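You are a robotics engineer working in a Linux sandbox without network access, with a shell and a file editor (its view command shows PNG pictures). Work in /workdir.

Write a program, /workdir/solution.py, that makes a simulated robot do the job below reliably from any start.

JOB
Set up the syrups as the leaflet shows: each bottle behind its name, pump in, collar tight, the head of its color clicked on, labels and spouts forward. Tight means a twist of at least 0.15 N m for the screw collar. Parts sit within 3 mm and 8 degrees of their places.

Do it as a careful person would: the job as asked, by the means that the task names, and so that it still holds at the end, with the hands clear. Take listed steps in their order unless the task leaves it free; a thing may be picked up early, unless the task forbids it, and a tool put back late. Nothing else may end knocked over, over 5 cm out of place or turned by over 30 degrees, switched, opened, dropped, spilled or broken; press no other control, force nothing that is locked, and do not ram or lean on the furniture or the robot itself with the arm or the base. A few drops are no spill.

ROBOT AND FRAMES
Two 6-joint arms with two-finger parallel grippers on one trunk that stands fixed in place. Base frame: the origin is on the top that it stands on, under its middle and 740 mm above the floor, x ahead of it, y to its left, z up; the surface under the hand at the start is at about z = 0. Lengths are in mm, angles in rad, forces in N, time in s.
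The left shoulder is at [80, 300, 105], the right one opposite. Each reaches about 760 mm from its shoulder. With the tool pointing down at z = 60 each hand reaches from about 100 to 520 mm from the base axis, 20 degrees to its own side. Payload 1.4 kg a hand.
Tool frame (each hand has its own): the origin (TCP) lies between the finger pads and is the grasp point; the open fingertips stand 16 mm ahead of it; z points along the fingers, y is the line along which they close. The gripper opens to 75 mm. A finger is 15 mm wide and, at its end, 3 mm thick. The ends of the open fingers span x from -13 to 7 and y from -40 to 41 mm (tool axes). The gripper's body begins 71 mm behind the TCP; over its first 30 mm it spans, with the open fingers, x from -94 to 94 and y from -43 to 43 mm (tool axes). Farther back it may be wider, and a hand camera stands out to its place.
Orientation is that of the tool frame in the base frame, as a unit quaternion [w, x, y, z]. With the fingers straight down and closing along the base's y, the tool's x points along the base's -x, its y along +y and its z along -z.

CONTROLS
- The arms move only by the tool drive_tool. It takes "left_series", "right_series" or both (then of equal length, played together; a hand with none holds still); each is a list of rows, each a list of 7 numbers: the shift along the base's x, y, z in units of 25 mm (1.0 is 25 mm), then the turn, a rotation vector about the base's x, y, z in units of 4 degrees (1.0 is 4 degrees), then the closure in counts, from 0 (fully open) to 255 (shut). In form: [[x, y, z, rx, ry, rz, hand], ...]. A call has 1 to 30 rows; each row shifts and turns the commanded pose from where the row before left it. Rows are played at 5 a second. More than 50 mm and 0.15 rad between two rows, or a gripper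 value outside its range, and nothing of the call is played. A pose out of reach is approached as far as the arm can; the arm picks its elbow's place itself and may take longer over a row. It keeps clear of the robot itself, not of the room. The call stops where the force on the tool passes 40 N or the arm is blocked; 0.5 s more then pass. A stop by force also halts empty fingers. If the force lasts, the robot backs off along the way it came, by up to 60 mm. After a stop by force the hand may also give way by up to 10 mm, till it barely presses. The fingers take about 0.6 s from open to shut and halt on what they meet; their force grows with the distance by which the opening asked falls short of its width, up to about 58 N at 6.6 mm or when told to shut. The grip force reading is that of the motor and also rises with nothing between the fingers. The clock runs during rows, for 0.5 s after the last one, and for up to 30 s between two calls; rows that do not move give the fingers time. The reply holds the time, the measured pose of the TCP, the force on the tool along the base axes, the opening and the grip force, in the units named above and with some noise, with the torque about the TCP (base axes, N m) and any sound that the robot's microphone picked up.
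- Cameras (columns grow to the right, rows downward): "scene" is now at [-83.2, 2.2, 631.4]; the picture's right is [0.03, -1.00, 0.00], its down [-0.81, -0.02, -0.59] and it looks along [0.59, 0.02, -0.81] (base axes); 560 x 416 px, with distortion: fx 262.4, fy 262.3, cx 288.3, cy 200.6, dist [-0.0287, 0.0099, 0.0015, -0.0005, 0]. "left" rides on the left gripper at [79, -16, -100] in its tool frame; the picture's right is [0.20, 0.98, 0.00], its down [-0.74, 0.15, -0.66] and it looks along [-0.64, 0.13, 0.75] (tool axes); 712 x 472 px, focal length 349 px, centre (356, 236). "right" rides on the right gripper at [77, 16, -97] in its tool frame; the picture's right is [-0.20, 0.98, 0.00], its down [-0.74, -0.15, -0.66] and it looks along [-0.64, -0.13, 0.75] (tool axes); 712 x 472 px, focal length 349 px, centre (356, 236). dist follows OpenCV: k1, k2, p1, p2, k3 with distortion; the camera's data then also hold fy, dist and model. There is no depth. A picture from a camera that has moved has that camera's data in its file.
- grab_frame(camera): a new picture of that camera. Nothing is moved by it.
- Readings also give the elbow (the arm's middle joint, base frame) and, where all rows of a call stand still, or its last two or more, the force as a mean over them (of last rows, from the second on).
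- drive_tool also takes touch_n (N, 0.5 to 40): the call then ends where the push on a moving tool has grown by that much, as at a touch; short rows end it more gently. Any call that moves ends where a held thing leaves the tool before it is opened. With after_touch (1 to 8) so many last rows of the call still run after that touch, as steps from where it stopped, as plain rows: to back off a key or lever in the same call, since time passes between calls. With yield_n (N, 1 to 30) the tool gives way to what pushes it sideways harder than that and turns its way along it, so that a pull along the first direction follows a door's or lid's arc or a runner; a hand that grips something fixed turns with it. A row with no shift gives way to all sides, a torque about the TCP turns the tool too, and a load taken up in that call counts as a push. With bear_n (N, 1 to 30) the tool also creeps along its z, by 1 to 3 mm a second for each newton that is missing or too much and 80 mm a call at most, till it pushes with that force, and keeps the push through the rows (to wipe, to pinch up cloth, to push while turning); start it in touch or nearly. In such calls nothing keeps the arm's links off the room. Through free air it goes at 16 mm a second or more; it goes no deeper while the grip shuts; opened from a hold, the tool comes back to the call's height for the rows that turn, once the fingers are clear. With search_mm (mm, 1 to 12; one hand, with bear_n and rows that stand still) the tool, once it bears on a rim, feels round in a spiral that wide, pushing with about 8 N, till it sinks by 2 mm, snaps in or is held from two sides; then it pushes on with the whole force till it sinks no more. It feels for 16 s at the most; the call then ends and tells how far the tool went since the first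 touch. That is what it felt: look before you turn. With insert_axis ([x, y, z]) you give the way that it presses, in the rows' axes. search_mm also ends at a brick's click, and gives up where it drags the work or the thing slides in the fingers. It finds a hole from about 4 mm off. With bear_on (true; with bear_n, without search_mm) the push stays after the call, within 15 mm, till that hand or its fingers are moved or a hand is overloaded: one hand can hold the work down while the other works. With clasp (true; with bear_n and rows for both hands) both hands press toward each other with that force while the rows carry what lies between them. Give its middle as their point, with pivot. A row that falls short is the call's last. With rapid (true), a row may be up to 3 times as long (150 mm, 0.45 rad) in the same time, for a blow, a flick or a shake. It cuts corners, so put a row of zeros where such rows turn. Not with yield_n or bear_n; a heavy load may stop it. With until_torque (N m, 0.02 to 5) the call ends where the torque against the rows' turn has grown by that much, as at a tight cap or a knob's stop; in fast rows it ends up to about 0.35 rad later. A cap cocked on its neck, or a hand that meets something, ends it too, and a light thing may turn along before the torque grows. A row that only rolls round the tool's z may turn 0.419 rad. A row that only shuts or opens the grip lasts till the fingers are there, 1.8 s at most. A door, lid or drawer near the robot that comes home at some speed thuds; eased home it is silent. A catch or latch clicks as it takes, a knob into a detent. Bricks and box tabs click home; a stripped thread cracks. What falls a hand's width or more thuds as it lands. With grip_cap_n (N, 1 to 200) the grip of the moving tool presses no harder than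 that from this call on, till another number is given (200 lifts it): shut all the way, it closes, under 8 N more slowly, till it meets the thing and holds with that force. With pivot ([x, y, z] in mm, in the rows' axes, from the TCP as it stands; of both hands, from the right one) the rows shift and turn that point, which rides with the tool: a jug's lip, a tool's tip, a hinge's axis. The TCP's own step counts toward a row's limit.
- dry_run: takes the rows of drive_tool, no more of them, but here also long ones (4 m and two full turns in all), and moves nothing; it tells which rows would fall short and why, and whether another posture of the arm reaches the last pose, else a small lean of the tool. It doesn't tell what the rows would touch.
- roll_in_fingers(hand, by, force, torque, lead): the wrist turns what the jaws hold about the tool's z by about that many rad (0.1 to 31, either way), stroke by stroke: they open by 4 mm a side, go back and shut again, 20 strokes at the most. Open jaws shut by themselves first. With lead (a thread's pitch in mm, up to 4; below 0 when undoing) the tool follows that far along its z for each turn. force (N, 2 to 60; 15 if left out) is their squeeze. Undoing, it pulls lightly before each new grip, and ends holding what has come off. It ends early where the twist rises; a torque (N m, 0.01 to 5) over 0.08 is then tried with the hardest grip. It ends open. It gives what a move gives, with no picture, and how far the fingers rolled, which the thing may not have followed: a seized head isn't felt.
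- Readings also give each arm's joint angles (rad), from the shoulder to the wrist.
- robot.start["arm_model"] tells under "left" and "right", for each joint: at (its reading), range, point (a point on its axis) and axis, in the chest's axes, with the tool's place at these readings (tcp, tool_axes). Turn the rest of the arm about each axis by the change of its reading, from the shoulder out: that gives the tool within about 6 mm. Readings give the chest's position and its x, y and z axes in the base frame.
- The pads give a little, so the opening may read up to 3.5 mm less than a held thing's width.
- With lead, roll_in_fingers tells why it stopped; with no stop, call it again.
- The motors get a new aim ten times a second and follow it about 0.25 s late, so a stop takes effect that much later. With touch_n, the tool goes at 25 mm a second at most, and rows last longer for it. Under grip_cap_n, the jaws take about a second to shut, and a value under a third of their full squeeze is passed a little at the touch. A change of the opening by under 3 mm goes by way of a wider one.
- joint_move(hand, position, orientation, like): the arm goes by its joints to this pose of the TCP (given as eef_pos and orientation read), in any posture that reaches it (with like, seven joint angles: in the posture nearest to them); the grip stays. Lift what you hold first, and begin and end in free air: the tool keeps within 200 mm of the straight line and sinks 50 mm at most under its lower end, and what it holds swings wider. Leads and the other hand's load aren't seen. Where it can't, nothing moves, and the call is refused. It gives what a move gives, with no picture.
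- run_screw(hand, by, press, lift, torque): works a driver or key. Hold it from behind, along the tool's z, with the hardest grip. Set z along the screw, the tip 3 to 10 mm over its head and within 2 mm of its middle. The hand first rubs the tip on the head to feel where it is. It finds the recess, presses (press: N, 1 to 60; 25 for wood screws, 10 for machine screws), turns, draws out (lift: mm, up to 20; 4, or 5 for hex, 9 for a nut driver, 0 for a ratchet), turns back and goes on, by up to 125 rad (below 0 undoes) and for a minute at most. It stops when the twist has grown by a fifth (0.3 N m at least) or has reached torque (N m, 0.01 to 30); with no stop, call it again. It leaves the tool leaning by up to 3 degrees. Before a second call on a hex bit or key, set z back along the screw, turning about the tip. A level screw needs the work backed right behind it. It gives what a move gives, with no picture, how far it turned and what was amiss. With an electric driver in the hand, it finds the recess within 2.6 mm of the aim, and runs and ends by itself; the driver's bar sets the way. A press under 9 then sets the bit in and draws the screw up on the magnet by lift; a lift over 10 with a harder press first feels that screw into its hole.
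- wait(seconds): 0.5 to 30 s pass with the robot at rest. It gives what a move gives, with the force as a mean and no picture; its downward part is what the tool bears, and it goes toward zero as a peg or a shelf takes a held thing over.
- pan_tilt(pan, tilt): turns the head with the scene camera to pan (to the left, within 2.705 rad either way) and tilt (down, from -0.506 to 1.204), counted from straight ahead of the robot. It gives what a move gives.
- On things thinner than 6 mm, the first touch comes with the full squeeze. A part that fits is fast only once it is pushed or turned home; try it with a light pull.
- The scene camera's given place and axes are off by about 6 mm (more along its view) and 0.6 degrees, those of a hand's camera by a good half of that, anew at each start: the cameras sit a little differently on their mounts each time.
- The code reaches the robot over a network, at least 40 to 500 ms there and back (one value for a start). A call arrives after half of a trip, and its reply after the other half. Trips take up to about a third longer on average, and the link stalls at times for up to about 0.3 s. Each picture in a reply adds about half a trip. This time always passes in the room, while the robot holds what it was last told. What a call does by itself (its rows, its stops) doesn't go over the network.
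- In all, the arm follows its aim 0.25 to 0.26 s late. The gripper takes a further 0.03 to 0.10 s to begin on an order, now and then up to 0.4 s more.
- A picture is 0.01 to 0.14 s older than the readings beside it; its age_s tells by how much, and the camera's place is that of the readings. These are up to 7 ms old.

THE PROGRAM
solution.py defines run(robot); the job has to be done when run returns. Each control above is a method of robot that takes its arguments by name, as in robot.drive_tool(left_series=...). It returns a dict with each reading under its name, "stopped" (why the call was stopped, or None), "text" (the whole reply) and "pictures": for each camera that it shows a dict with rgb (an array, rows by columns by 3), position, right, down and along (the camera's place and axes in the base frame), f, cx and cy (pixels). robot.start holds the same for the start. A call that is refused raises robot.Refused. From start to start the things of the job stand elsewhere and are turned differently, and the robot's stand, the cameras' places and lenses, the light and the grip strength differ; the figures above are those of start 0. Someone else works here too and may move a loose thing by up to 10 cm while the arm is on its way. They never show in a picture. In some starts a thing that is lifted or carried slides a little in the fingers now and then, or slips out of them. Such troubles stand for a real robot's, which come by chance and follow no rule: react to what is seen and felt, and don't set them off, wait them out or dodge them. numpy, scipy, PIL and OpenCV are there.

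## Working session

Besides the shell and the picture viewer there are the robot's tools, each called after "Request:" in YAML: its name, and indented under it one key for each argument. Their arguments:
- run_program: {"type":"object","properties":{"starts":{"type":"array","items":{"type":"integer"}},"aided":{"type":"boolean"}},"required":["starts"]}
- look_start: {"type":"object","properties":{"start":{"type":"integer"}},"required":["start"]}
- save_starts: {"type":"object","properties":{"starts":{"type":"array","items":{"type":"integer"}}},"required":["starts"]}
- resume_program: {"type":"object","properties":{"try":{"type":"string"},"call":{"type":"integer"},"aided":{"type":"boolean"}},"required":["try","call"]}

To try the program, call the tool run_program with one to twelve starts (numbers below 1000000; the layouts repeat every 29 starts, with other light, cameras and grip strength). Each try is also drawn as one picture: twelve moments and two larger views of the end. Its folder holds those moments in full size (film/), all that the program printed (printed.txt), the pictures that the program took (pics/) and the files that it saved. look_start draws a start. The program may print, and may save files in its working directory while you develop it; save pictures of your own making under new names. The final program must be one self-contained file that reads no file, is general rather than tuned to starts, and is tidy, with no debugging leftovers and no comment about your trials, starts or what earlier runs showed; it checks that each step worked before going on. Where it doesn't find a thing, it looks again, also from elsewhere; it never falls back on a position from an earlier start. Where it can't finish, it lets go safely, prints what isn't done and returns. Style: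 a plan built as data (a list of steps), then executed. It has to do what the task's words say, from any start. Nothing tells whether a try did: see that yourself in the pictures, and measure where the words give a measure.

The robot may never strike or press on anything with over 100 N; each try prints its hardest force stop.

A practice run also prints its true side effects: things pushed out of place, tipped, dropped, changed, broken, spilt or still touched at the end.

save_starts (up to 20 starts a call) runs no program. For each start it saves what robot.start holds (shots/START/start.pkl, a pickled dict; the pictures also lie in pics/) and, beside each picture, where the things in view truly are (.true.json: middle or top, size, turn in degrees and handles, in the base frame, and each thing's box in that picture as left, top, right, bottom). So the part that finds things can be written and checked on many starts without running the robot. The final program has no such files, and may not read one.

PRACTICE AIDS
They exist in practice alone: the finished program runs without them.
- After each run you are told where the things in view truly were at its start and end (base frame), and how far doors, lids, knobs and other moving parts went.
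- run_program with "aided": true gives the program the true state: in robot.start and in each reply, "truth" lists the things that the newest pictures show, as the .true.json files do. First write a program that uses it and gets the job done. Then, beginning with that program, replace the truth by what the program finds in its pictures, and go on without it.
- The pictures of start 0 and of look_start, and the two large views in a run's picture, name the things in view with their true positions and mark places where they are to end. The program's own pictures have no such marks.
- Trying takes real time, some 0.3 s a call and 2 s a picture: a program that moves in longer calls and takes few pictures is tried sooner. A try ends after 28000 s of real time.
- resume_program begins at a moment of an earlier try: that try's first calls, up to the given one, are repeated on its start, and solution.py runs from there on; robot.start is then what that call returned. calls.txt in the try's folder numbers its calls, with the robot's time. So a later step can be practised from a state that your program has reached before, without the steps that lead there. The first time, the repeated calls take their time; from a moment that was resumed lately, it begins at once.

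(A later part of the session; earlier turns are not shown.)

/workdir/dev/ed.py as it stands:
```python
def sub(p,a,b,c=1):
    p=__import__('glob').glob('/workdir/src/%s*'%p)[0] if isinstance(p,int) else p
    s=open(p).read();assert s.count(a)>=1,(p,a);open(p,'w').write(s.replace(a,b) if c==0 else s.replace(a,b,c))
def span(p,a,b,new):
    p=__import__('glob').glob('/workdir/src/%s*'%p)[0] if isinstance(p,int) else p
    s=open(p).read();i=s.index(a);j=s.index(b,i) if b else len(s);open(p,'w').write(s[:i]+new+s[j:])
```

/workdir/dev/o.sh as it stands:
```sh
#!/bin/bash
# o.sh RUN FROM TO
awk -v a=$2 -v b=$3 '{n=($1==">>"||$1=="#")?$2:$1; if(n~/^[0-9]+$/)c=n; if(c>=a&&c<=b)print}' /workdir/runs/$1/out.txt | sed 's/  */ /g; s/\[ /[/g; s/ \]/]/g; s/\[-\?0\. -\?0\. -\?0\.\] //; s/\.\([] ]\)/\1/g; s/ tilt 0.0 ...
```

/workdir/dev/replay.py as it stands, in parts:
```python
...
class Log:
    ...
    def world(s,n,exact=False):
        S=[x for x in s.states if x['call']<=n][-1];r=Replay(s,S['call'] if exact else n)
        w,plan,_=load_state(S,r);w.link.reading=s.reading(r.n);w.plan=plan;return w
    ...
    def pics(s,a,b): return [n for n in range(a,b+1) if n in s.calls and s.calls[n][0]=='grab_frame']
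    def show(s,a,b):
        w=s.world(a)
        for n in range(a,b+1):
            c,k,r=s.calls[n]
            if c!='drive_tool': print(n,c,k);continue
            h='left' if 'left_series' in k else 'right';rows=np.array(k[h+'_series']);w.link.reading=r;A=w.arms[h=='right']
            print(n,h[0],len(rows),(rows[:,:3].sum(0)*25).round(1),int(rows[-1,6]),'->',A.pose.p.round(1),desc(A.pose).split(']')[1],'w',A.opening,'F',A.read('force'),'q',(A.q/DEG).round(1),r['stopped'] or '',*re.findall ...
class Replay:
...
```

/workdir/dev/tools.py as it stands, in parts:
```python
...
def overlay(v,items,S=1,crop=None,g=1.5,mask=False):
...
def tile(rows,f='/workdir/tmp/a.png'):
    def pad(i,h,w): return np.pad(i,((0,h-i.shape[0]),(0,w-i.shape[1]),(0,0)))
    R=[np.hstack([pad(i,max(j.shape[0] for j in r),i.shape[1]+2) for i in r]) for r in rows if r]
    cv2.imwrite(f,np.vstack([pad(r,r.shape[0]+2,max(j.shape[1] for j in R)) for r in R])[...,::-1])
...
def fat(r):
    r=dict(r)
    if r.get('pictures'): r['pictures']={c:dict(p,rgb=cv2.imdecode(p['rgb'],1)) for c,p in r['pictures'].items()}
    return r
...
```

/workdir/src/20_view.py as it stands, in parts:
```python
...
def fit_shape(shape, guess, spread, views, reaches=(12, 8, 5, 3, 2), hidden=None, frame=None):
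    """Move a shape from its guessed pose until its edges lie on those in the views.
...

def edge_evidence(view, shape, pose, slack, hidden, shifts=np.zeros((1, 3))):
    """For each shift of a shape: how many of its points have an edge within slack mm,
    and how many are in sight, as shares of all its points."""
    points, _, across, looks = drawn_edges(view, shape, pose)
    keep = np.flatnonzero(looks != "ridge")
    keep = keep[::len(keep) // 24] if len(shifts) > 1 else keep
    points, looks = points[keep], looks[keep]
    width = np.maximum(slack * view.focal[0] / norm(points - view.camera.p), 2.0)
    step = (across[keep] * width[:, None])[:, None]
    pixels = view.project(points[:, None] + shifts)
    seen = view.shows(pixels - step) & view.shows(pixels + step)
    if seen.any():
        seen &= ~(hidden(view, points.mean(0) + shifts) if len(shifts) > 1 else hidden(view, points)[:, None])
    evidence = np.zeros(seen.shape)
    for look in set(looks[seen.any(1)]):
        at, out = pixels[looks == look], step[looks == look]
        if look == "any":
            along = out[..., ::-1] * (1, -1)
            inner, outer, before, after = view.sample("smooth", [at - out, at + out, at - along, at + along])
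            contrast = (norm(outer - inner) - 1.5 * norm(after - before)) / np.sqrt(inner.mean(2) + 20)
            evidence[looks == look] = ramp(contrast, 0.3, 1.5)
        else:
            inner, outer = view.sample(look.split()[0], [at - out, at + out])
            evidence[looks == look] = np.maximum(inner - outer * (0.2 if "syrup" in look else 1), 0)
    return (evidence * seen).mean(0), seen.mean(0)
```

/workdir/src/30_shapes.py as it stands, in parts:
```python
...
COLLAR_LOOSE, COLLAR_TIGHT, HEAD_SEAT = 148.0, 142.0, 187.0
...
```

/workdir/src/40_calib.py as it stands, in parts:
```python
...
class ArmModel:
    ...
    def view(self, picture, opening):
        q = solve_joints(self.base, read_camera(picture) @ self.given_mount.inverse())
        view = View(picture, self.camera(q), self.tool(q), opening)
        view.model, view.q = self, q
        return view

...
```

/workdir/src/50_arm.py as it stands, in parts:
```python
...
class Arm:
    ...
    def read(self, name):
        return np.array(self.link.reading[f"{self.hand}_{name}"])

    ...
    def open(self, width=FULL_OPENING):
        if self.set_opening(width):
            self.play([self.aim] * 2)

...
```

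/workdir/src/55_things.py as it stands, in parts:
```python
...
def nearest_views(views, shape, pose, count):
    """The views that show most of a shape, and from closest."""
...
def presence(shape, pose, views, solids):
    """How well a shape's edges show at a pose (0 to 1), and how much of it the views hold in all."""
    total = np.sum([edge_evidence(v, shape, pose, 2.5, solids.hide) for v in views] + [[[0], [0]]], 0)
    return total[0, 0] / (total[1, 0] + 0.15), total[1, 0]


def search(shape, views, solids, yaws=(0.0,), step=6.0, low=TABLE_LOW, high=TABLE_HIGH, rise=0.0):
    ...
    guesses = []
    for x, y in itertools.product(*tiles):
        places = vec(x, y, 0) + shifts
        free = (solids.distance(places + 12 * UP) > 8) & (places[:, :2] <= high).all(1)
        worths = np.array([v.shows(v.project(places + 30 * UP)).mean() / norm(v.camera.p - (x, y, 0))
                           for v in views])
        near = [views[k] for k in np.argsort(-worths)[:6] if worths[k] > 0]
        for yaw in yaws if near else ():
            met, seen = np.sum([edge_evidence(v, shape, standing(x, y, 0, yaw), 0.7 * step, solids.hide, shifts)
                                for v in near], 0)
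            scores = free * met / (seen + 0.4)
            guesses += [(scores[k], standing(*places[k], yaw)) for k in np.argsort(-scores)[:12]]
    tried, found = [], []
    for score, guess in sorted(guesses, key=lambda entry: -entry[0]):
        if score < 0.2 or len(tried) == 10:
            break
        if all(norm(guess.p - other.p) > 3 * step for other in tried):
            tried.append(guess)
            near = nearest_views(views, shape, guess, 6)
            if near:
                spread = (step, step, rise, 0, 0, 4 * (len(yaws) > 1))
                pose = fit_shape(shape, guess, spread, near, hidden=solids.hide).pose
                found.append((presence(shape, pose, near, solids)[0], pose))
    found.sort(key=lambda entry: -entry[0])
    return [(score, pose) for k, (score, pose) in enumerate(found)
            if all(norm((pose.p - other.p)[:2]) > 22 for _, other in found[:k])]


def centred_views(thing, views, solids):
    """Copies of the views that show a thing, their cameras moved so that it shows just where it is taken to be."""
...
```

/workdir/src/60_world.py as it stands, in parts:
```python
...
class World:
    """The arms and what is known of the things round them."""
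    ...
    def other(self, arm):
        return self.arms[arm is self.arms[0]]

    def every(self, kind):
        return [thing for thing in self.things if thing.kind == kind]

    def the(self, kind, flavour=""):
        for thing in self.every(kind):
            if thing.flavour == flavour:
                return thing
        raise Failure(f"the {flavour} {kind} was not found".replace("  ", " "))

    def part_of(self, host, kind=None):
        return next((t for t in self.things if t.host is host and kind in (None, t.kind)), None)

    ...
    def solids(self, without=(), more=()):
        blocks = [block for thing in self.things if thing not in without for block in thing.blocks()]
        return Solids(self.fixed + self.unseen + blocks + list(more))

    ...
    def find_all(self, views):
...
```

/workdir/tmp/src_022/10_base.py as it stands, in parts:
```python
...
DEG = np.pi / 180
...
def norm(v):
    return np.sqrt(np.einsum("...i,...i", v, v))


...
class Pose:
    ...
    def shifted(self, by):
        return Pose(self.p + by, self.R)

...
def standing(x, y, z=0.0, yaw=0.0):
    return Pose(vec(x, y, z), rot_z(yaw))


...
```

View /workdir/tmp/a.png

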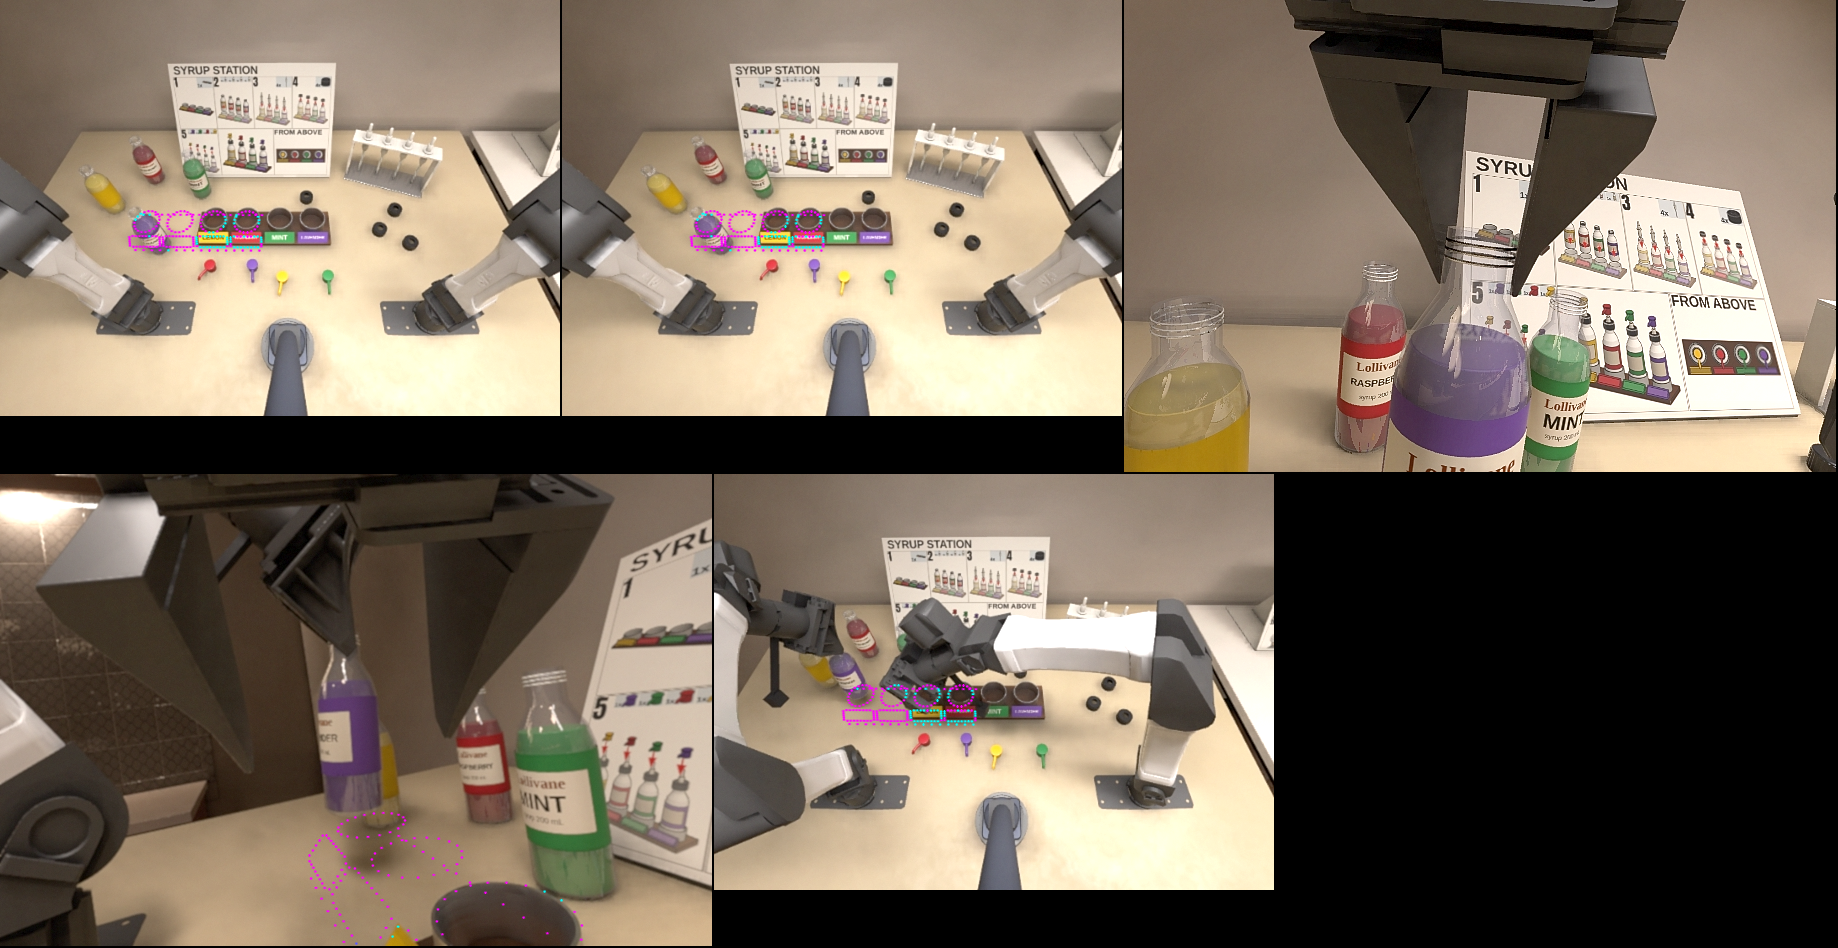

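```bash
cd /workdir; cat src/40_calib.py; cat > tmp/q.py <<'E'
exec(open('/workdir/dev/replay.py').read())
def survey_views(run):
    L=Log(run);r=Replay(L,0);r.start=fat(L.start);w=World(r);V=[]
    for n in L.pics(1,L.states[0]['call']):
        if L.calls[n][1]['camera']!='scene': V.append(L.view(w,n))
    return L,w,V
if __name__=='__main__':
  L,w,V=survey_views('023_start62')
  old=search
  def search(shape,*a,**k):
    r=old(shape,*a,**k);print([(round(s,2),p.p.round().tolist(),round(p.yaw/DEG)) for s,p in r]);return r
  w.find_all(V)
E
python tmp/q.py
```

```text
# ------------------------------------------------------------- calibration

# How far an arm may be off: joint zeros, its base's place, and its camera on the hand.
ARM_SPREAD = np.concatenate([vec(1.5, 1.5, 1.5, 4, 4, 4) * DEG, [10, 10, 10], vec(.3, .3, .01) * DEG,
                             [5, 5, 5], vec(.4, .4, .4) * DEG])
VIEW_SLACK = vec(0.3, 0.3, 0.3, 0.06 * DEG, 0.06 * DEG, 0.06 * DEG)


def read_pose(reply, hand):
    w, x, y, z = reply[hand + "_orientation"]
    return Pose(vec(*reply[hand + "_eef_pos"]), Rotation.from_quat([x, y, z, w]).as_matrix())


def read_camera(picture):
    axes = np.array([picture["right"], picture["down"], picture["along"]]).T
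    return Pose(vec(*picture["position"]), Rotation.from_matrix(axes).as_matrix())


class ArmModel:
    """Relates the motors' angles to where the fingers and the camera truly are."""

    def __init__(self, start, hand):
        self.hand = hand
        joints = np.array(start["arm_model"][hand]["point"])
        self.base = vec(joints[0, 0], joints[0, 1], joints[1, 2] + round(start["chest position"][2]))
        self.given_mount = read_pose(start, hand).inverse() @ read_camera(start["pictures"][hand])
        self.errors = np.zeros(18)
        self.load = 0.0
        self.snags = np.zeros((0, 6))   # the postures in which the arm has been stopped

    def foot(self, errors=None):
        return Pose(self.base).nudged((self.errors if errors is None else errors)[6:12])

    def mount(self, errors=None):
        return self.given_mount.nudged((self.errors if errors is None else errors)[12:])

    def posture(self, q, errors=None):
        """The true pose of the tool and the true places of the joints."""
        errors = self.errors if errors is None else errors
        tool, points, _ = chain(np.zeros(3), q + errors[:6] + sag(self.base, q, self.load))
        foot = self.foot(errors)
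        return foot @ tool, foot(points)

    def tool(self, q, errors=None):
        return self.posture(q, errors)[0]

    def camera(self, q, errors=None):
        return self.tool(q, errors) @ self.mount(errors)

    def motors_for(self, pose):
        q = solve_joints(np.zeros(3), self.foot().inverse() @ pose)
        if q is None:
            return None
        q = q - self.errors[:6]
        return q - sag(self.base, q - sag(self.base, q, self.load), self.load)

    def view(self, picture, opening):
        q = solve_joints(self.base, read_camera(picture) @ self.given_mount.inverse())
        view = View(picture, self.camera(q), self.tool(q), opening)
        view.model, view.q = self, q
        return view

    def fit_mount(self, views):
        """Place the camera on the hand by the outline of the open fingers."""
        first = views[0]
        picture = dict(rgb=np.mean([v.rgb for v in views], 0), f=first.focal[0],
                       cx=first.centre[0] + 0.5, cy=first.centre[1] + 0.5)
        mean, shape = View(picture, self.given_mount), finger_shape(first.opening)
        fits = [fit_shape(shape, Pose(self.given_mount.R @ shift), (5, 5, 5, .3, .3, .3), [mean])
                for shift in itertools.product((-4, 0, 4), (-4, 0, 4), (-10, 0, 10))]
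        best = max(fits, key=lambda fit: match_edges(mean, shape, fit.pose, 1)[2].sum())
        self.errors[12:] = self.given_mount.gap_to(best.pose.inverse() @ self.given_mount)
        return best.support > 0.85


def find_tracks(views):
    """Points seen in three or more views: their places, and (view, point, pixel) of each sighting."""
    sift = cv2.SIFT_create(1500, contrastThreshold=0.015, enable_precise_upscale=True)
    pixels, looks = [], []
    for view in views:
        mask = cv2.erode(view.map("open"), np.ones((21, 21), np.uint8))
        keys, described = sift.detectAndCompute(cv2.cvtColor(view.rgb, cv2.COLOR_RGB2GRAY), mask)
        pixels.append(np.array([k.pt for k in keys]))
        looks.append(unit(np.sqrt(described)) if len(keys) > 20 else None)
    parent = {}

    def root(node):
        while parent.setdefault(node, node) != node:
            node = parent[node]
        return node

    for i, j in itertools.combinations([k for k, d in enumerate(looks) if d is not None], 2):
        apart = 2 - 2 * looks[i] @ looks[j].T
        nearest, two = apart.argmin(1), np.partition(apart, 1, axis=1)
        mine = np.flatnonzero((two[:, 0] < 0.6 * two[:, 1])
                              & (apart.argmin(0)[nearest] == np.arange(len(nearest))))
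        if len(mine) < 15:
            continue
        a, b = ((pixels[k][m] - views[k].centre) / views[k].focal
                for k, m in ((i, mine), (j, nearest[mine])))
        agree = cv2.findEssentialMat(a, b, np.eye(3), cv2.RANSAC, 0.99, 0.003, 100)[1]
        if agree is not None and agree.sum() >= 15:
            for m in mine[agree.ravel() > 0]:
                parent[root((i, m))] = root((j, nearest[m]))
    groups = {}
    for node in list(parent):
        groups.setdefault(root(node), []).append(node)
    points, sightings = [], []
    for group in groups.values():
        if len(group) < 3 or len({i for i, _ in group}) < len(group):
            continue
        rays = np.array([views[i].rays(pixels[i][m]) for i, m in group])
        eyes = np.array([views[i].camera.p for i, _ in group])
        across = np.eye(3) - rays[:, :, None] * rays[:, None]
        if np.linalg.eigvalsh(across.sum(0))[0] < 0.03:
            continue
        point = np.linalg.solve(across.sum(0), np.einsum("nij,nj->i", across, eyes))
        depth = ((point - eyes) * rays).sum(1)
        if 60 < depth.min() < 1000 and (depth > 0.97 * norm(point - eyes)).all():
            sightings += [(i, len(points), *pixels[i][m]) for i, m in group]
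            points.append(point)
    return np.reshape(points, (-1, 3)), np.reshape(sightings, (-1, 4))


def pixel_slopes(view, points):
    """How the points' pixels change with their place (n, 2, 3) and with the camera (n, 2, 6)."""
    reach = points - view.camera.p
    local = reach @ view.camera.R
    flat = np.concatenate([np.tile(np.eye(2), (len(points), 1, 1)),
                           -(local[:, :2] / local[:, 2:])[:, :, None]], 2)
    by_place = flat * (view.focal[0] / local[:, 2])[:, None, None] @ view.camera.R.T
    return by_place, np.concatenate([-by_place, np.cross(by_place, reach[:, None])], 2)


class Calibration:
    """Adjusts both arm models until all their pictures agree with each other and with the table."""

    def __init__(self, models, views):
        self.models, self.views = models, views
        self.spreads = []
        for model in models:
            placed = model.fit_mount([v for v in views if v.model is model])
            self.spreads.append(ARM_SPREAD * np.repeat([1, 0.1 if placed else 1, 0.5], [12, 3, 3]))
        self.expected = [model.errors.copy() for model in models]
        for view in views:
            view.camera, view.tool = view.model.camera(view.q), view.model.tool(view.q)
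        self.points, self.sightings = find_tracks(views)
        if len(self.points) < 60:
            raise Failure("too little texture in view to calibrate the arms")
        for scale in np.geomspace(25, 0.7, 12):
            self.step(scale, [], 0)

    def anchor(self, things):
        """Tie the models to the table by things that are known to stand on it."""
        drop = np.median([thing.pose.p[2] for thing in things]) * UP
        self.points -= drop
        for model in self.models:
            model.errors[6:9] -= drop
        for view in self.views:
            view.camera = view.camera.shifted(-drop)
        for thing in things:
            thing.pose = thing.pose.shifted(-thing.pose.p[2] * UP)
        for reach in (10, 8, 6, 4, 3, 2, 2):
            self.step(0.7, things, reach)

    def step(self, scale, things, reach):
        """One Gauss-Newton step over the cameras, the arm errors, the things and the points."""
        arms_at = 6 * len(self.views)
        things_at = arms_at + 18 * len(self.models)
        size = things_at + 3 * len(things)
        normal, pull = 1e-3 * np.eye(size), np.zeros(size)
        point_normal = np.tile(1e-3 * np.eye(3), (len(self.points), 1, 1))
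        point_pull = np.zeros((len(self.points), 3))
        coupling = np.zeros((len(self.points), 3, size))

        def add(columns, slope, miss, weight):
            normal[np.ix_(columns, columns)] += slope.T * weight @ slope
            pull[columns] -= slope.T @ (weight * miss)

        for i, view in enumerate(self.views):
            own = np.arange(6 * i, 6 * i + 6)
            seen = self.sightings[self.sightings[:, 0] == i]
            which = seen[:, 1].astype(int)
            miss = view.project(self.points[which]) - seen[:, 2:]
            weight = 4 / (1 + (norm(miss) / scale) ** 2)
            by_place, by_camera = pixel_slopes(view, self.points[which])
            add(own, by_camera.reshape(-1, 6), miss.ravel(), np.repeat(weight, 2))
            weighted = by_place.transpose(0, 2, 1) * weight[:, None, None]
            point_normal[which] += weighted @ by_place
            point_pull[which] -= np.einsum("nij,nj->ni", weighted, miss)
            coupling[which, :, 6 * i:6 * i + 6] = weighted @ by_camera

            model = view.model
            told = model.camera(view.q)
            by_errors = np.array([told.gap_to(model.camera(view.q, model.errors + e))
                                  for e in 1e-4 * np.eye(18)]).T / 1e-4
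            miss = told.gap_to(view.camera)
            trust = 1 / (1 + norm(miss / VIEW_SLACK) ** 2 / (25 * scale ** 2 + 12))
            add(np.r_[own, arms_at + 18 * self.models.index(model) + np.arange(18)],
                np.hstack([np.eye(6), -by_errors]), miss, trust / VIEW_SLACK ** 2)

            for k, thing in enumerate(things):
                found, across, weight, _ = match_edges(view, thing.shape, thing.pose, reach)
                eye = thing.pose.inverse()(view.camera.p)
                points = thing.pose(np.vstack([e.points for e in thing.shape(eye)]))
                use = weight > 0
                miss = ((view.project(points) - found) * across).sum(1)[use]
                by_place, by_camera = (np.einsum("ni,nij->nj", across[use], s)
                                       for s in pixel_slopes(view, points[use]))
                by_turn = (by_place * np.cross(UP, points[use] - thing.pose.p)).sum(1)
                add(np.r_[own, things_at + 3 * k + np.arange(3)],
                    np.column_stack([by_camera, by_place[:, :2], by_turn * thing.has_corners]), miss,
                    0.5 * weight[use] / (1 + (miss / (0.4 * reach)) ** 2) ** 2)
        for k, model in enumerate(self.models):
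            add(arms_at + 18 * k + np.arange(18), np.eye(18), model.errors - self.expected[k],
                self.spreads[k] ** -2.0)
        inverse = np.linalg.inv(point_normal)
        solved = (inverse @ coupling).reshape(-1, size)
        change = np.linalg.solve(normal - coupling.reshape(-1, size).T @ solved,
                                 pull - solved.T @ point_pull.ravel())
        self.points += np.einsum("nij,nj->ni", inverse, point_pull - coupling @ change)
        for k, model in enumerate(self.models):
            model.errors += change[arms_at + 18 * k:][:18]
        for i, view in enumerate(self.views):
            view.camera = view.camera.nudged(change[6 * i:][:6])
            view.tool = view.camera @ view.model.mount().inverse()
        for k, thing in enumerate(things):
            x, y, turn = change[things_at + 3 * k:][:3]
            thing.pose = thing.pose.nudged(vec(x, y, 0, 0, 0, turn))
[(np.float64(0.74), [339.0, 466.0, 11.0], 0), (np.float64(0.26), [346.0, 518.0, -15.0], 0), (np.float64(0.21), [247.0, 168.0, -5.0], 0), (np.float64(0.18), [215.0, 175.0, 2.0], 0)]
[(np.float64(0.49), [439.0, 382.0, 10.0], 0), (np.float64(0.18), [246.0, 118.0, -5.0], 0), (np.float64(0.17), [245.0, 80.0, -9.0], 0)]
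[(np.float64(0.63), [388.0, 238.0, 11.0], 0), (np.float64(0.23), [214.0, 33.0, 1.0], 0), (np.float64(0.23), [472.0, 113.0, 12.0], 0), (np.float64(0.21), [474.0, 84.0, -0.0], 0), (np.float64(0.19), [245.0, 28.0, -7.0], 0), (np.float64(0.14), [427.0, 273.0, -6.0], 0), (np.float64(0.06), [473.0, 372.0, -2.0], 0)]
[(np.float64(0.51), [220.0, 313.0, 11.0], 0), (np.float64(0.32), [225.0, 341.0, -0.0], 0), (np.float64(0.28), [475.0, 61.0, -5.0], 0), (np.float64(0.26), [470.0, 83.0, 7.0], 0), (np.float64(0.2), [244.0, -45.0, -5.0], 0), (np.float64(0.18), [244.0, -77.0, -4.0], 0), (np.float64(0.18), [217.0, -46.0, 3.0], 0)]
[(np.float64(0.51), [275.0, 219.0, 10.0], 0), (np.float64(0.5), [274.0, -21.0, 11.0], 0), (np.float64(0.48), [275.0, 38.0, 10.0], 0), (np.float64(0.47), [275.0, 76.0, 10.0], 0), (np.float64(0.42), [275.0, 160.0, 10.0], 0), (np.float64(0.42), [275.0, 118.0, 10.0], 0), (np.float64(0.31), [275.0, 260.0, 10.0], 0), (np.float64(0.19), [274.0, -181.0, 11.0], 0), (np.float64(0.19), [275.0, -96.0, 6.0], -1), (np.float64(0.07), [289.0, -51.0, -4.0], 9)]
[(np.float64(0.96), [440.0, 88.0, 0.0], 0), (np.float64(0.52), [443.0, 112.0, 0.0], -3), (np.float64(0.45), [441.0, -1.0, 0.0], -2), (np.float64(0.41), [434.0, -32.0, 0.0], -4), (np.float64(0.4), [441.0, 226.0, 0.0], 0), (np.float64(0.35), [438.0, -106.0, 0.0], -2), (np.float64(0.32), [500.0, 75.0, 0.0], -2), (np.float64(0.32), [452.0, -155.0, 0.0], 4), (np.float64(0.31), [429.0, -162.0, 0.0], -5)]
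[(np.float64(0.66), [437.0, -280.0, 0.0], -19), (np.float64(0.32), [460.0, -228.0, 0.0], -23), (np.float64(0.22), [414.0, 192.0, 0.0], 0), (np.float64(0.21), [483.0, -295.0, 0.0], -17), (np.float64(0.21), [409.0, -221.0, 0.0], -14), (np.float64(0.19), [502.0, -235.0, 0.0], -12), (np.float64(0.19), [468.0, -260.0, 0.0], 1), (np.float64(0.15), [421.0, 259.0, 0.0], 20), (np.float64(0.13), [429.0, 161.0, 0.0], 41), (np.float64(0.11), [240.0, 2.0, 0.0], 5)]
[(np.float64(0.93), [362.0, -52.0, 0.0], 0), (np.float64(0.9), [321.0, -284.0, 0.0], 0), (np.float64(0.86), [223.0, -301.0, 0.0], 0), (np.float64(0.86), [261.0, -232.0, 0.0], 0), (np.float64(0.24), [525.0, -600.0, 0.0], 0), (np.float64(0.23), [492.0, -600.0, 0.0], 0), (np.float64(0.2), [462.0, -600.0, 0.0], 0), (np.float64(0.18), [556.0, -600.0, 0.0], 0), (np.float64(0.18), [291.0, -89.0, 0.0], 0)]
[(np.float64(0.6), [135.0, 11.0, 0.0], 0)]
[(np.float64(0.6), [163.0, 177.0, 0.0], 0), (np.float64(0.29), [471.0, 390.0, 0.0], 0)]
[(np.float64(0.56), [136.0, -91.0, 0.0], 0), (np.float64(0.33), [231.0, 43.0, 0.0], 0), (np.float64(0.26), [236.0, 14.0, 0.0], 0)]
[(np.float64(0.58), [164.0, 80.0, 0.0], 0), (np.float64(0.27), [231.0, -88.0, 0.0], 0), (np.float64(0.23), [231.0, -36.0, 0.0], 0)]
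```

```bash
cd /workdir; cat dev/ed.py; cp -r src tmp/src_023; python - <<'E'
exec(open('dev/ed.py').read())
sub(20,'''def edge_evidence(view, shape, pose, slack, hidden, shifts=np.zeros((1, 3))):''','''def edge_evidence(view, shape, pose, slack, hidden, shifts=np.zeros((1, 3)), hasty=False):''')
sub(20,'''keep = keep[::len(keep) // 24] if len(shifts) > 1 else keep''','''keep = keep[::len(keep) // 24] if hasty else keep''')
sub(55,'''            met, seen = np.sum([edge_evidence(v, shape, standing(x, y, 0, yaw), 0.7 * step, solids.hide, shifts)
                                for v in near], 0)''','''            met, seen = np.sum([edge_evidence(v, shape, standing(x, y, 0, yaw), 0.7 * step, solids.hide, shifts, True)
                                for v in near], 0)''')
span(55,'''    tried, found = [], []''','''    found.sort(key=lambda entry: -entry[0])''','''    tried, found = [], []

    def examine(guess):
        tried.append(guess)
        near = nearest_views(views, shape, guess, 6)
        if near:
            spread = (step, step, rise, 0, 0, 4 * (len(yaws) > 1))
            pose = fit_shape(shape, guess, spread, near, hidden=solids.hide).pose
            found.append((presence(shape, pose, near, solids)[0], pose))

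    for score, guess in sorted(guesses, key=lambda entry: -entry[0]):
        if score > 0.2 and len(tried) < 10 and all(norm(guess.p - other.p) > 3 * step for other in tried):
            examine(guess)
    found.sort(key=lambda entry: -entry[0])
    for _, pose in found[:2 * (len(yaws) > 1)]:
        examine(best_along(shape, pose, views, solids))
''')
sub(55,'''def search(shape''','''def best_along(shape, pose, views, solids):
    """A long shape fits in part at many places along its length. Gives the one where it fits best."""
    shifts = np.outer(np.arange(-300, 301, 3), pose.R[:, 1])
    met, seen = np.sum([edge_evidence(view, shape, pose, 3, solids.hide, shifts) for view in views], 0)
    return pose.shifted(shifts[(met - 0.3 * seen).argmax()])


def search(shape''')
E
sed -n '/^def search/,/^def centred/p' src/55_things.py | tail -32; python tmp/q.py | sed 's/np.float64//g' | cut -c1-200 | sed -n 5,7p
```

```text
def sub(p,a,b,c=1):
    p=__import__('glob').glob('/workdir/src/%s*'%p)[0] if isinstance(p,int) else p
    s=open(p).read();assert s.count(a)>=1,(p,a);open(p,'w').write(s.replace(a,b) if c==0 else s.replace(a,b,c))
def span(p,a,b,new):
    p=__import__('glob').glob('/workdir/src/%s*'%p)[0] if isinstance(p,int) else p
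    s=open(p).read();i=s.index(a);j=s.index(b,i) if b else len(s);open(p,'w').write(s[:i]+new+s[j:])
        places = vec(x, y, 0) + shifts
        free = (solids.distance(places + 12 * UP) > 8) & (places[:, :2] <= high).all(1)
        worths = np.array([v.shows(v.project(places + 30 * UP)).mean() / norm(v.camera.p - (x, y, 0))
                           for v in views])
        near = [views[k] for k in np.argsort(-worths)[:6] if worths[k] > 0]
        for yaw in yaws if near else ():
            met, seen = np.sum([edge_evidence(v, shape, standing(x, y, 0, yaw), 0.7 * step, solids.hide, shifts, True)
                                for v in near], 0)
            scores = free * met / (seen + 0.4)
            guesses += [(scores[k], standing(*places[k], yaw)) for k in np.argsort(-scores)[:12]]
    tried, found = [], []

    def examine(guess):
        tried.append(guess)
        near = nearest_views(views, shape, guess, 6)
        if near:
            spread = (step, step, rise, 0, 0, 4 * (len(yaws) > 1))
            pose = fit_shape(shape, guess, spread, near, hidden=solids.hide).pose
            found.append((presence(shape, pose, near, solids)[0], pose))

    for score, guess in sorted(guesses, key=lambda entry: -entry[0]):
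        if score > 0.2 and len(tried) < 10 and all(norm(guess.p - other.p) > 3 * step for other in tried):
            examine(guess)
    found.sort(key=lambda entry: -entry[0])
    for _, pose in found[:2 * (len(yaws) > 1)]:
        examine(best_along(shape, pose, views, solids))
    found.sort(key=lambda entry: -entry[0])
    return [(score, pose) for k, (score, pose) in enumerate(found)
            if all(norm((pose.p - other.p)[:2]) > 22 for _, other in found[:k])]


def centred_views(thing, views, solids):
[((0.69), [275.0, 59.0, 10.0], 0), ((0.51), [275.0, 219.0, 10.0], 0), ((0.5), [274.0, -21.0, 11.0], 0), ((0.42), [275.0, 160.0, 10.0], 0), ((0.42), [275.0, 118.0, 10.0], 0), ((0.31), [275.0, 260.0, 10
[((0.96), [440.0, 88.0, 0.0], 0), ((0.51), [443.0, 115.0, 0.0], -4), ((0.48), [441.0, 169.0, 0.0], 0), ((0.46), [440.0, -4.0, 0.0], 0), ((0.41), [441.0, 226.0, 0.0], 0), ((0.41), [434.0, -32.0, 0.0], 
[((0.68), [436.0, -280.0, 0.0], -19), ((0.33), [455.0, -227.0, 0.0], -21), ((0.23), [482.0, -293.0, 0.0], -17), ((0.19), [471.0, -259.0, 0.0], 6), ((0.18), [210.0, 120.0, 0.0], 9), ((0.17), [250.0, 23
```

```bash
cd /workdir; grep -v '^ ' runs/023_start31/out.txt | grep -B1 -v '^>>\|^Done' | cut -c1-150| head -50; echo; grep -v '^ ' runs/023_start46/out.txt | grep -B1 -v '^>>\|^Done' | cut -c1-150| head -12
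```

```text
began 118
--
>> 536 t=745 cpu=171 wall=1874 slip a collar over the mint pump
Could not slip a collar over the mint pump: the collar is not where it should be.
--
>> 641 t=890 cpu=190 wall=2164 slip a collar over the mint pump
Could not slip a collar over the mint pump: the collar is not where it should be.
>> 657 t=914 cpu=196 wall=2210 slip a collar over the mint pump
Could not slip a collar over the mint pump: the collar is not where it should be.
>> 672 t=936 cpu=201 wall=2252 slip a collar over the mint pump
Could not slip a collar over the mint pump: the collar is not where it should be.
>> 687 t=955 cpu=206 wall=2292 slip a collar over the mint pump
Could not slip a collar over the mint pump: the collar is not where it should be.
--
>> 763 t=1144 cpu=217 wall=2953 screw the mint collar tight
Could not screw the mint collar tight: the mint bottle has no collar.
--
>> 820 t=1300 cpu=222 wall=3512 screw the lemon collar tight
Could not screw the lemon collar tight: the collar is not where it should be.
>> 889 t=1478 cpu=233 wall=4070 screw the mint collar tight
Could not screw the mint collar tight: the mint bottle has no collar.
>> 890 t=1482 cpu=233 wall=4072 screw the lemon collar tight
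Could not screw the lemon collar tight: the lemon bottle has no collar.
>> 891 t=1484 cpu=233 wall=4074 screw the mint collar tight
Could not screw the mint collar tight: the mint bottle has no collar.
>> 892 t=1485 cpu=233 wall=4075 screw the lemon collar tight
Could not screw the lemon collar tight: the lemon bottle has no collar.
>> 893 t=1487 cpu=233 wall=4077 screw the mint collar tight
Could not screw the mint collar tight: the mint bottle has no collar.
>> 894 t=1489 cpu=233 wall=4078 screw the lemon collar tight
Could not screw the lemon collar tight: the lemon bottle has no collar.
>> 895 t=1490 cpu=233 wall=4079 screw the mint collar tight
Could not screw the mint collar tight: the mint bottle has no collar.
>> 896 t=1492 cpu=233 wall=4081 screw the lemon collar tight
Could not screw the lemon collar tight: the lemon bottle has no collar.
--
>> 963 t=1602 cpu=248 wall=4271 click the mint head on
Could not click the mint head on: the mint bottle has no collar.
--
>> 1029 t=1694 cpu=258 wall=4441 click the lemon head on
Could not click the lemon head on: the lemon bottle has no collar.
>> 1031 t=1697 cpu=258 wall=4445 click the mint head on
Could not click the mint head on: the mint bottle has no collar.
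>> 1032 t=1699 cpu=258 wall=4446 click the lemon head on
Could not click the lemon head on: the lemon bottle has no collar.
>> 1033 t=1700 cpu=258 wall=4447 click the mint head on
Could not click the mint head on: the mint bottle has no collar.
>> 1034 t=1702 cpu=258 wall=4449 click the lemon head on
Could not click the lemon head on: the lemon bottle has no collar.
>> 1035 t=1704 cpu=258 wall=4450 click the mint head on

began 120
--
>> 386 t=580 cpu=139 wall=1469 put a pump into the raspberry bottle
Could not put a pump into the raspberry bottle: the raspberry bottle is not where it should be.
Could not recover: the pump is nowhere to be seen.
--
>> 544 t=832 cpu=166 wall=1902 put a pump into the raspberry bottle
Could not put a pump into the raspberry bottle: no pump was found for the raspberry bottle.
>> 545 t=835 cpu=166 wall=1904 put a pump into the raspberry bottle
Could not put a pump into the raspberry bottle: no pump was found for the raspberry bottle.
>> 546 t=836 cpu=166 wall=1906 put a pump into the raspberry bottle
Could not put a pump into the raspberry bottle: no pump was found for the raspberry bottle.
```

```bash
cd /workdir; dev/o.sh 023_start31 536 552; dev/o.sh 023_start31 641 657;  dev/o.sh 023_start31 868 890;  dev/o.sh 023_start46 386 420
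```

```text
 536 over seat collar -0.9 [err [3.3 11 0] yaw 31/-155]
Done: slip a collar over the lavender pump.
>> 536 t=745 cpu=171 wall=1874 slip a collar over the mint pump
 537 close_on collar right [311 -132 22] h70 t39
 539 confirm collar [0.6 0.3 0.2] [err [3.6 10.9 0.2] yaw 0/3]
Could not slip a collar over the mint pump: the collar is not where it should be.
 544 hunt collar [313 -129 0]
 546 aim left True dist 240 off 16 elev 9
 548 aim right True dist 188 off 11 elev 24
 551 found collar None [311 -130 0] [err [1.6 9.9 0] yaw 0/3]
>> 551 t=766 cpu=177 wall=1912 slip a collar over the raspberry pump
 552 close_on collar left [203 -152 22] h-60 t39
 641 over seat collar -0.9 [err [-1 10.9 0] yaw 51/79]
Done: slip a collar over the lemon pump.
>> 641 t=890 cpu=190 wall=2164 slip a collar over the mint pump
 642 close_on collar right [309 -132 22] h60 t39
 645 confirm collar [2 0.5 0.3] [err [3.6 10.4 0.3] yaw 0/3]
Could not slip a collar over the mint pump: the collar is not where it should be.
 649 hunt collar [313 -130 0]
 652 aim left True dist 310 off 16 elev 9
 654 aim right True dist 189 off 2 elev 24
 657 found collar None [312 -129 0] [err [2.7 10.6 0] yaw 0/3]
>> 657 t=914 cpu=196 wall=2210 slip a collar over the mint pump
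 868 swing right [332 188 183] h42 t47 w 34.6 lag [-0.4 2.1 0.2] [0 -0.6 1.3] [-3.3 -8.7 0.4] [-0.11, -0.07, 0.19]
 869 swing right [331 189 183] h33 t47 w 34.5 lag [-1 2.1 0.2] [-0.2 -0.3 1.5] [-2.2 -9.6 0] [-0.01, -0.09, 0.35]
 870 swing right [336 187 183] h80 t47 w 49.6 lag [-0.2 0.5 0.6] [0.1 -0.3 -0.6] [-6.5 -7.6 -3.8] [0.05, -0.05, -0.07]
 871 swing right [333 188 183] h74 t47 w 34.3 lag [-2.5 1.3 0.8] [-0.1 -1.1 2.7] [1.7 -0.2 2.9] [-0.08, 0.03, 0.6]
 872 swing right [336 187 184] h81 t47 w 49.2 lag [0 0.1 1.5] [0.1 -0.4 -0.5] [-2.7 -2 -0.4] [0.02, -0.04, -0.11]
 873 swing right [334 188 183] h78 t47 w 33.7 lag [-2.1 1.9 1.4] [0.1 -0.9 2.2] [6 4.4 6.6] [-0.01, 0.0, 0.58]
 # 874 ["right hand out of reach, approached as far as the arm can: row 1 (row 1: the arm can't take that pose from this posture; short by 0.0 mm and 0.052 rad)"]
 875 swing right [339 185 181] h81 t47 w 48.9 lag [3 -1.2 -0.1] [0.2 -0.1 -0.5] [-7 -7.5 -4.4] [0.07, -0.04, -0.11]
Could not screw the lemon collar tight: the collar is not where it should be.
 882 hunt collar [334 191 158]
 884 aim left False dist 149 off 37 elev -1
 886 aim right True dist 308 off 28 elev 27
 889 found collar None [326 332 0] [err [-7.5 153.1 -158] yaw 1/63]
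>> 889 t=1478 cpu=233 wall=4070 screw the mint collar tight
Could not screw the mint collar tight: the mint bottle has no collar.
>> 890 t=1482 cpu=233 wall=4072 screw the lemon collar tight
Could not screw the lemon collar tight: the lemon bottle has no collar.
 386 over seat pump -0.8 [err [-7.8 -3.7 0] yaw 50/50]
Done: put a pump into the mint bottle.
>> 386 t=580 cpu=139 wall=1469 put a pump into the raspberry bottle
 387 close_on pump right [471 -472 155] h-27 t48
 389 confirm pump [-0.5 -0.2 0.4] [0 0 0.2] [err [-6.5 -3.4 0.4] yaw 3/3]
 391 confirm pump [0.6 0.6 -0] [err [-5.8 -2.8 -0] yaw 3/3]
 392 closed 12.5 [1.2 0.6 0.6] [-0 -0.4 -0.1]
 394 aim left True dist 237 off 8 elev 10
 398 hold pump [-11.4 -9.4 0.8] [-4 4.6 -0] pres [[0.44, 0.57], [0.2, 0.42]] [err [-5.5 1.1 23.3] tilt 5.9/6.0 yaw 70/68]
 398 site [0 -0.8 0.7] [err [-7.2 -2.5 0.2] yaw 5/5]
 402 hold pump [-1 0.3 -0.5] [0.3 0 -0] pres [[0.35, 0.76], [0.07, 0.4]] [err [-7.1 0.5 22.4] tilt 0.2/0.0 yaw 70/69]
Could not put a pump into the raspberry bottle: the raspberry bottle is not where it should be.
 # 404 ['heard: thud']
 405 hunt raspberry bottle [327 -53 16]
 407 aim left True dist 242 off 22 elev 10
 409 aim right True dist 310 off 1 elev 40
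 412 front raspberry bottle 5.0 doubt 2 [err [-7.2 -3.7 -0.5] yaw 5/5]
 412 found raspberry bottle rack [327 -53 16] [err [-7.2 -3.7 -0.5] yaw 5/5]
 412 hunt pump [325 -53 182]
 413 aim left True dist 241 off 22 elev 10
 414 aim right True dist 311 off 13 elev 25
Could not recover: the pump is nowhere to be seen.
```

```bash
cd /workdir; rm -f tmp/a.png; cp tmp/q.py tmp/sv.py; cat > tmp/q.py <<'E'
exec(open('/workdir/dev/replay.py').read())
L=Log('023_start46');L.show(389,405);w=L.world(390);b=w.the('bottle','raspberry')
ims=[]
for n in L.pics(395,402):
    v=L.view(w,n);ims.append(cv2.resize(overlay(v,[(b.shape,b.pose)]),None,fx=.7,fy=.7));print(n,[(np.round(t['centre']),t.get('tilt')) for t in v.truth if t['name'].endswith('pump')],presence(b.shape,b.pose,[v],w.solids([b])))
L=Log('023_start31');L.show(538,544);w=L.world(537);c=[t for t in w.every('collar') if abs(t.pose.p[0]-312)<10 and t.host is None][0];im2=[]
for n in L.pics(538,543):
    v=L.view(w,n);im2.append(cv2.resize(overlay(v,[(c.shape,c.pose)]),None,fx=.7,fy=.7));print(n,presence(c.shape,c.pose,[v],w.solids([c])))
w=L.world(870);c=w.part_of(w.the('bottle','lemon'),'collar');c.local=standing(0,0,COLLAR_TIGHT)
for n in L.pics(876,882):
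    v=L.view(w,n);im2.append(cv2.resize(overlay(v,[(c.shape,c.pose)]),None,fx=.7,fy=.7));print(n,presence(c.shape,c.pose,[v],w.solids([c])))
tile([ims,im2])
E
python tmp/q.py
```

```text
389 grab_frame {'camera': 'right'}
390 r 8 [ 39.7 -16.7 -37. ] 134 -> [ 471.6 -471.5  155.6]  h-27 t48 w 35.2 F [-3.7  3.4 -0.8] q [-21.2   5.7 102.3  22.1   4.4   5.3] 
391 grab_frame {'camera': 'right'}
392 r 3 [-0.  0. -0.] 255 -> [ 472.6 -471.3  155.6]  h-27 t48 w 12.5 F [-4.3  1.7 -0.5] q [-21.2   5.8 102.2  22.    4.3   5.3] 
393 r 16 [ -2.    0.5 147.5] 255 -> [ 473.5 -471.8  306.4]  h-27 t49 w 6.8 F [-6.1  3.  -6.1] q [-21.3  15.   55.4  59.2   4.    5.2] 
394 l 7 [ 1.6 80.6 -0.9] 0 -> [265.6  41.4 209.8]  h-65 t50 w 75.1 F [ 0.7 -3.9  2.1] q [-45.9 -21.4 113.2  34.8  15.5  12.7] 
395 grab_frame {'camera': 'left'}
396 r 23 [-151.3  423.5   37.9] 255 -> [324.5 -51.9 341.6]  h40 t48 w 6.8 F [3.1 2.5 4.6] q [43.7  1.  61.4 67.3  2.5  4.1] 
397 grab_frame {'camera': 'left'}
398 grab_frame {'camera': 'right'}
399 r 4 [  2.7  -3.5 -10.6] 255 -> [322.9 -60.4 323.9]  h40 t53 w 6.8 F [1.3 4.1 5.1] q [42.9 -8.5 78.9 54.5  2.3  3.3] 
400 r 3 [1.5 5.6 4.9] 255 -> [323.9 -55.5 328.3]  h40 t54 w 6.8 F [-2.9 -3.2 -5.5] q [43.3 -8.3 78.5 53.5  2.3  3.4] 
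401 grab_frame {'camera': 'left'}
402 grab_frame {'camera': 'right'}
403 wait {'seconds': 1.0}
404 r 2 [ 0. -0. -0.] 102 -> [326.  -53.9 331.4]  h40 t55 w 44.8 F [-2.4 -2.1 -5.5] q [43.3 -8.1 78.1 53.   2.3  3.4]  heard: thud
405 r 9 [-33.3 -30.5  25.3] 102 -> [295.3 -79.4 359.7]  h41 t56 w 44.8 F [ 0.2 -2.1 -5.4] q [ 43.9 -12.2  73.7  60.9   2.8   3.5] 
395 [(array([ 335., -210.,  130.]), 0), (array([ 335., -129.,  130.]), 0), (array([ 473., -467.,  223.]), 5), (array([ 482., -520.,   94.]), 0)] (np.float64(0.5883321832734874), np.float64(0.5465116279069767))
397 [(array([ 335., -210.,  130.]), 0), (array([ 335., -129.,  130.]), 0), (array([327., -55., 257.]), 6), (array([ 482., -520.,   94.]), 0)] (np.float64(0.564285841677185), np.float64(0.5581395348837209))
398 [(array([ 335., -210.,  130.]), 0), (array([ 335., -129.,  130.]), 0), (array([327., -55., 257.]), 6), (array([ 482., -520.,   94.]), 0)] (np.float64(0.0), np.float64(0.0))
401 [(array([ 335., -210.,  130.]), 0), (array([ 335., -129.,  130.]), 0), (array([332., -54., 244.]), 0), (array([ 482., -520.,   94.]), 0)] (np.float64(0.1970964160208312), np.float64(0.5465116279069767))
402 [(array([ 335., -210.,  130.]), 0), (array([ 335., -129.,  130.]), 0), (array([332., -54., 244.]), 0), (array([ 482., -520.,   94.]), 0)] (np.float64(0.0), np.float64(0.0))
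538 r 11 [ -15.3  -92.7 -170.6] 61 -> [ 298.6 -166.1   63.2]  h70 t39 w 56.6 F [3.7 1.3 1.4] q [ 15.3 -16.2 136.7  34.2 -31.1 -49.8] 
539 grab_frame {'camera': 'right'}
540 r 8 [ 13.3  34.2 -42. ] 61 -> [ 311.9 -129.    24. ]  h70 t39 w 56.6 F [-0.2 -2.3  3.5] q [ 22.3  -6.7 139.8  18.2 -28.8 -43. ] 
541 r 2 [ 0.4 -1.4 -0.9] 61 -> [ 312.5 -130.2   23.3]  h70 t39 w 56.6 F [-0.2 -0.3  3.6] q [ 22.   -6.7 140.   18.  -28.9 -43.1] 
542 grab_frame {'camera': 'right'}
543 wait {'seconds': 1.0}
544 r 8 [-11.4 -23.4  31.8] 61 -> [ 302.2 -154.5   52.5]  h70 t39 w 56.6 F [-0.6  2.2 -3.3] q [ 17.6 -13.8 137.7  29.7 -30.5 -47.6] 
539 (np.float64(0.45204603261705767), np.float64(1.0))
542 (np.float64(0.1364023681136145), np.float64(1.0))
879 (np.float64(0.10752685287947295), np.float64(0.625))
880 (np.float64(0.2678144256758496), np.float64(0.875))
```

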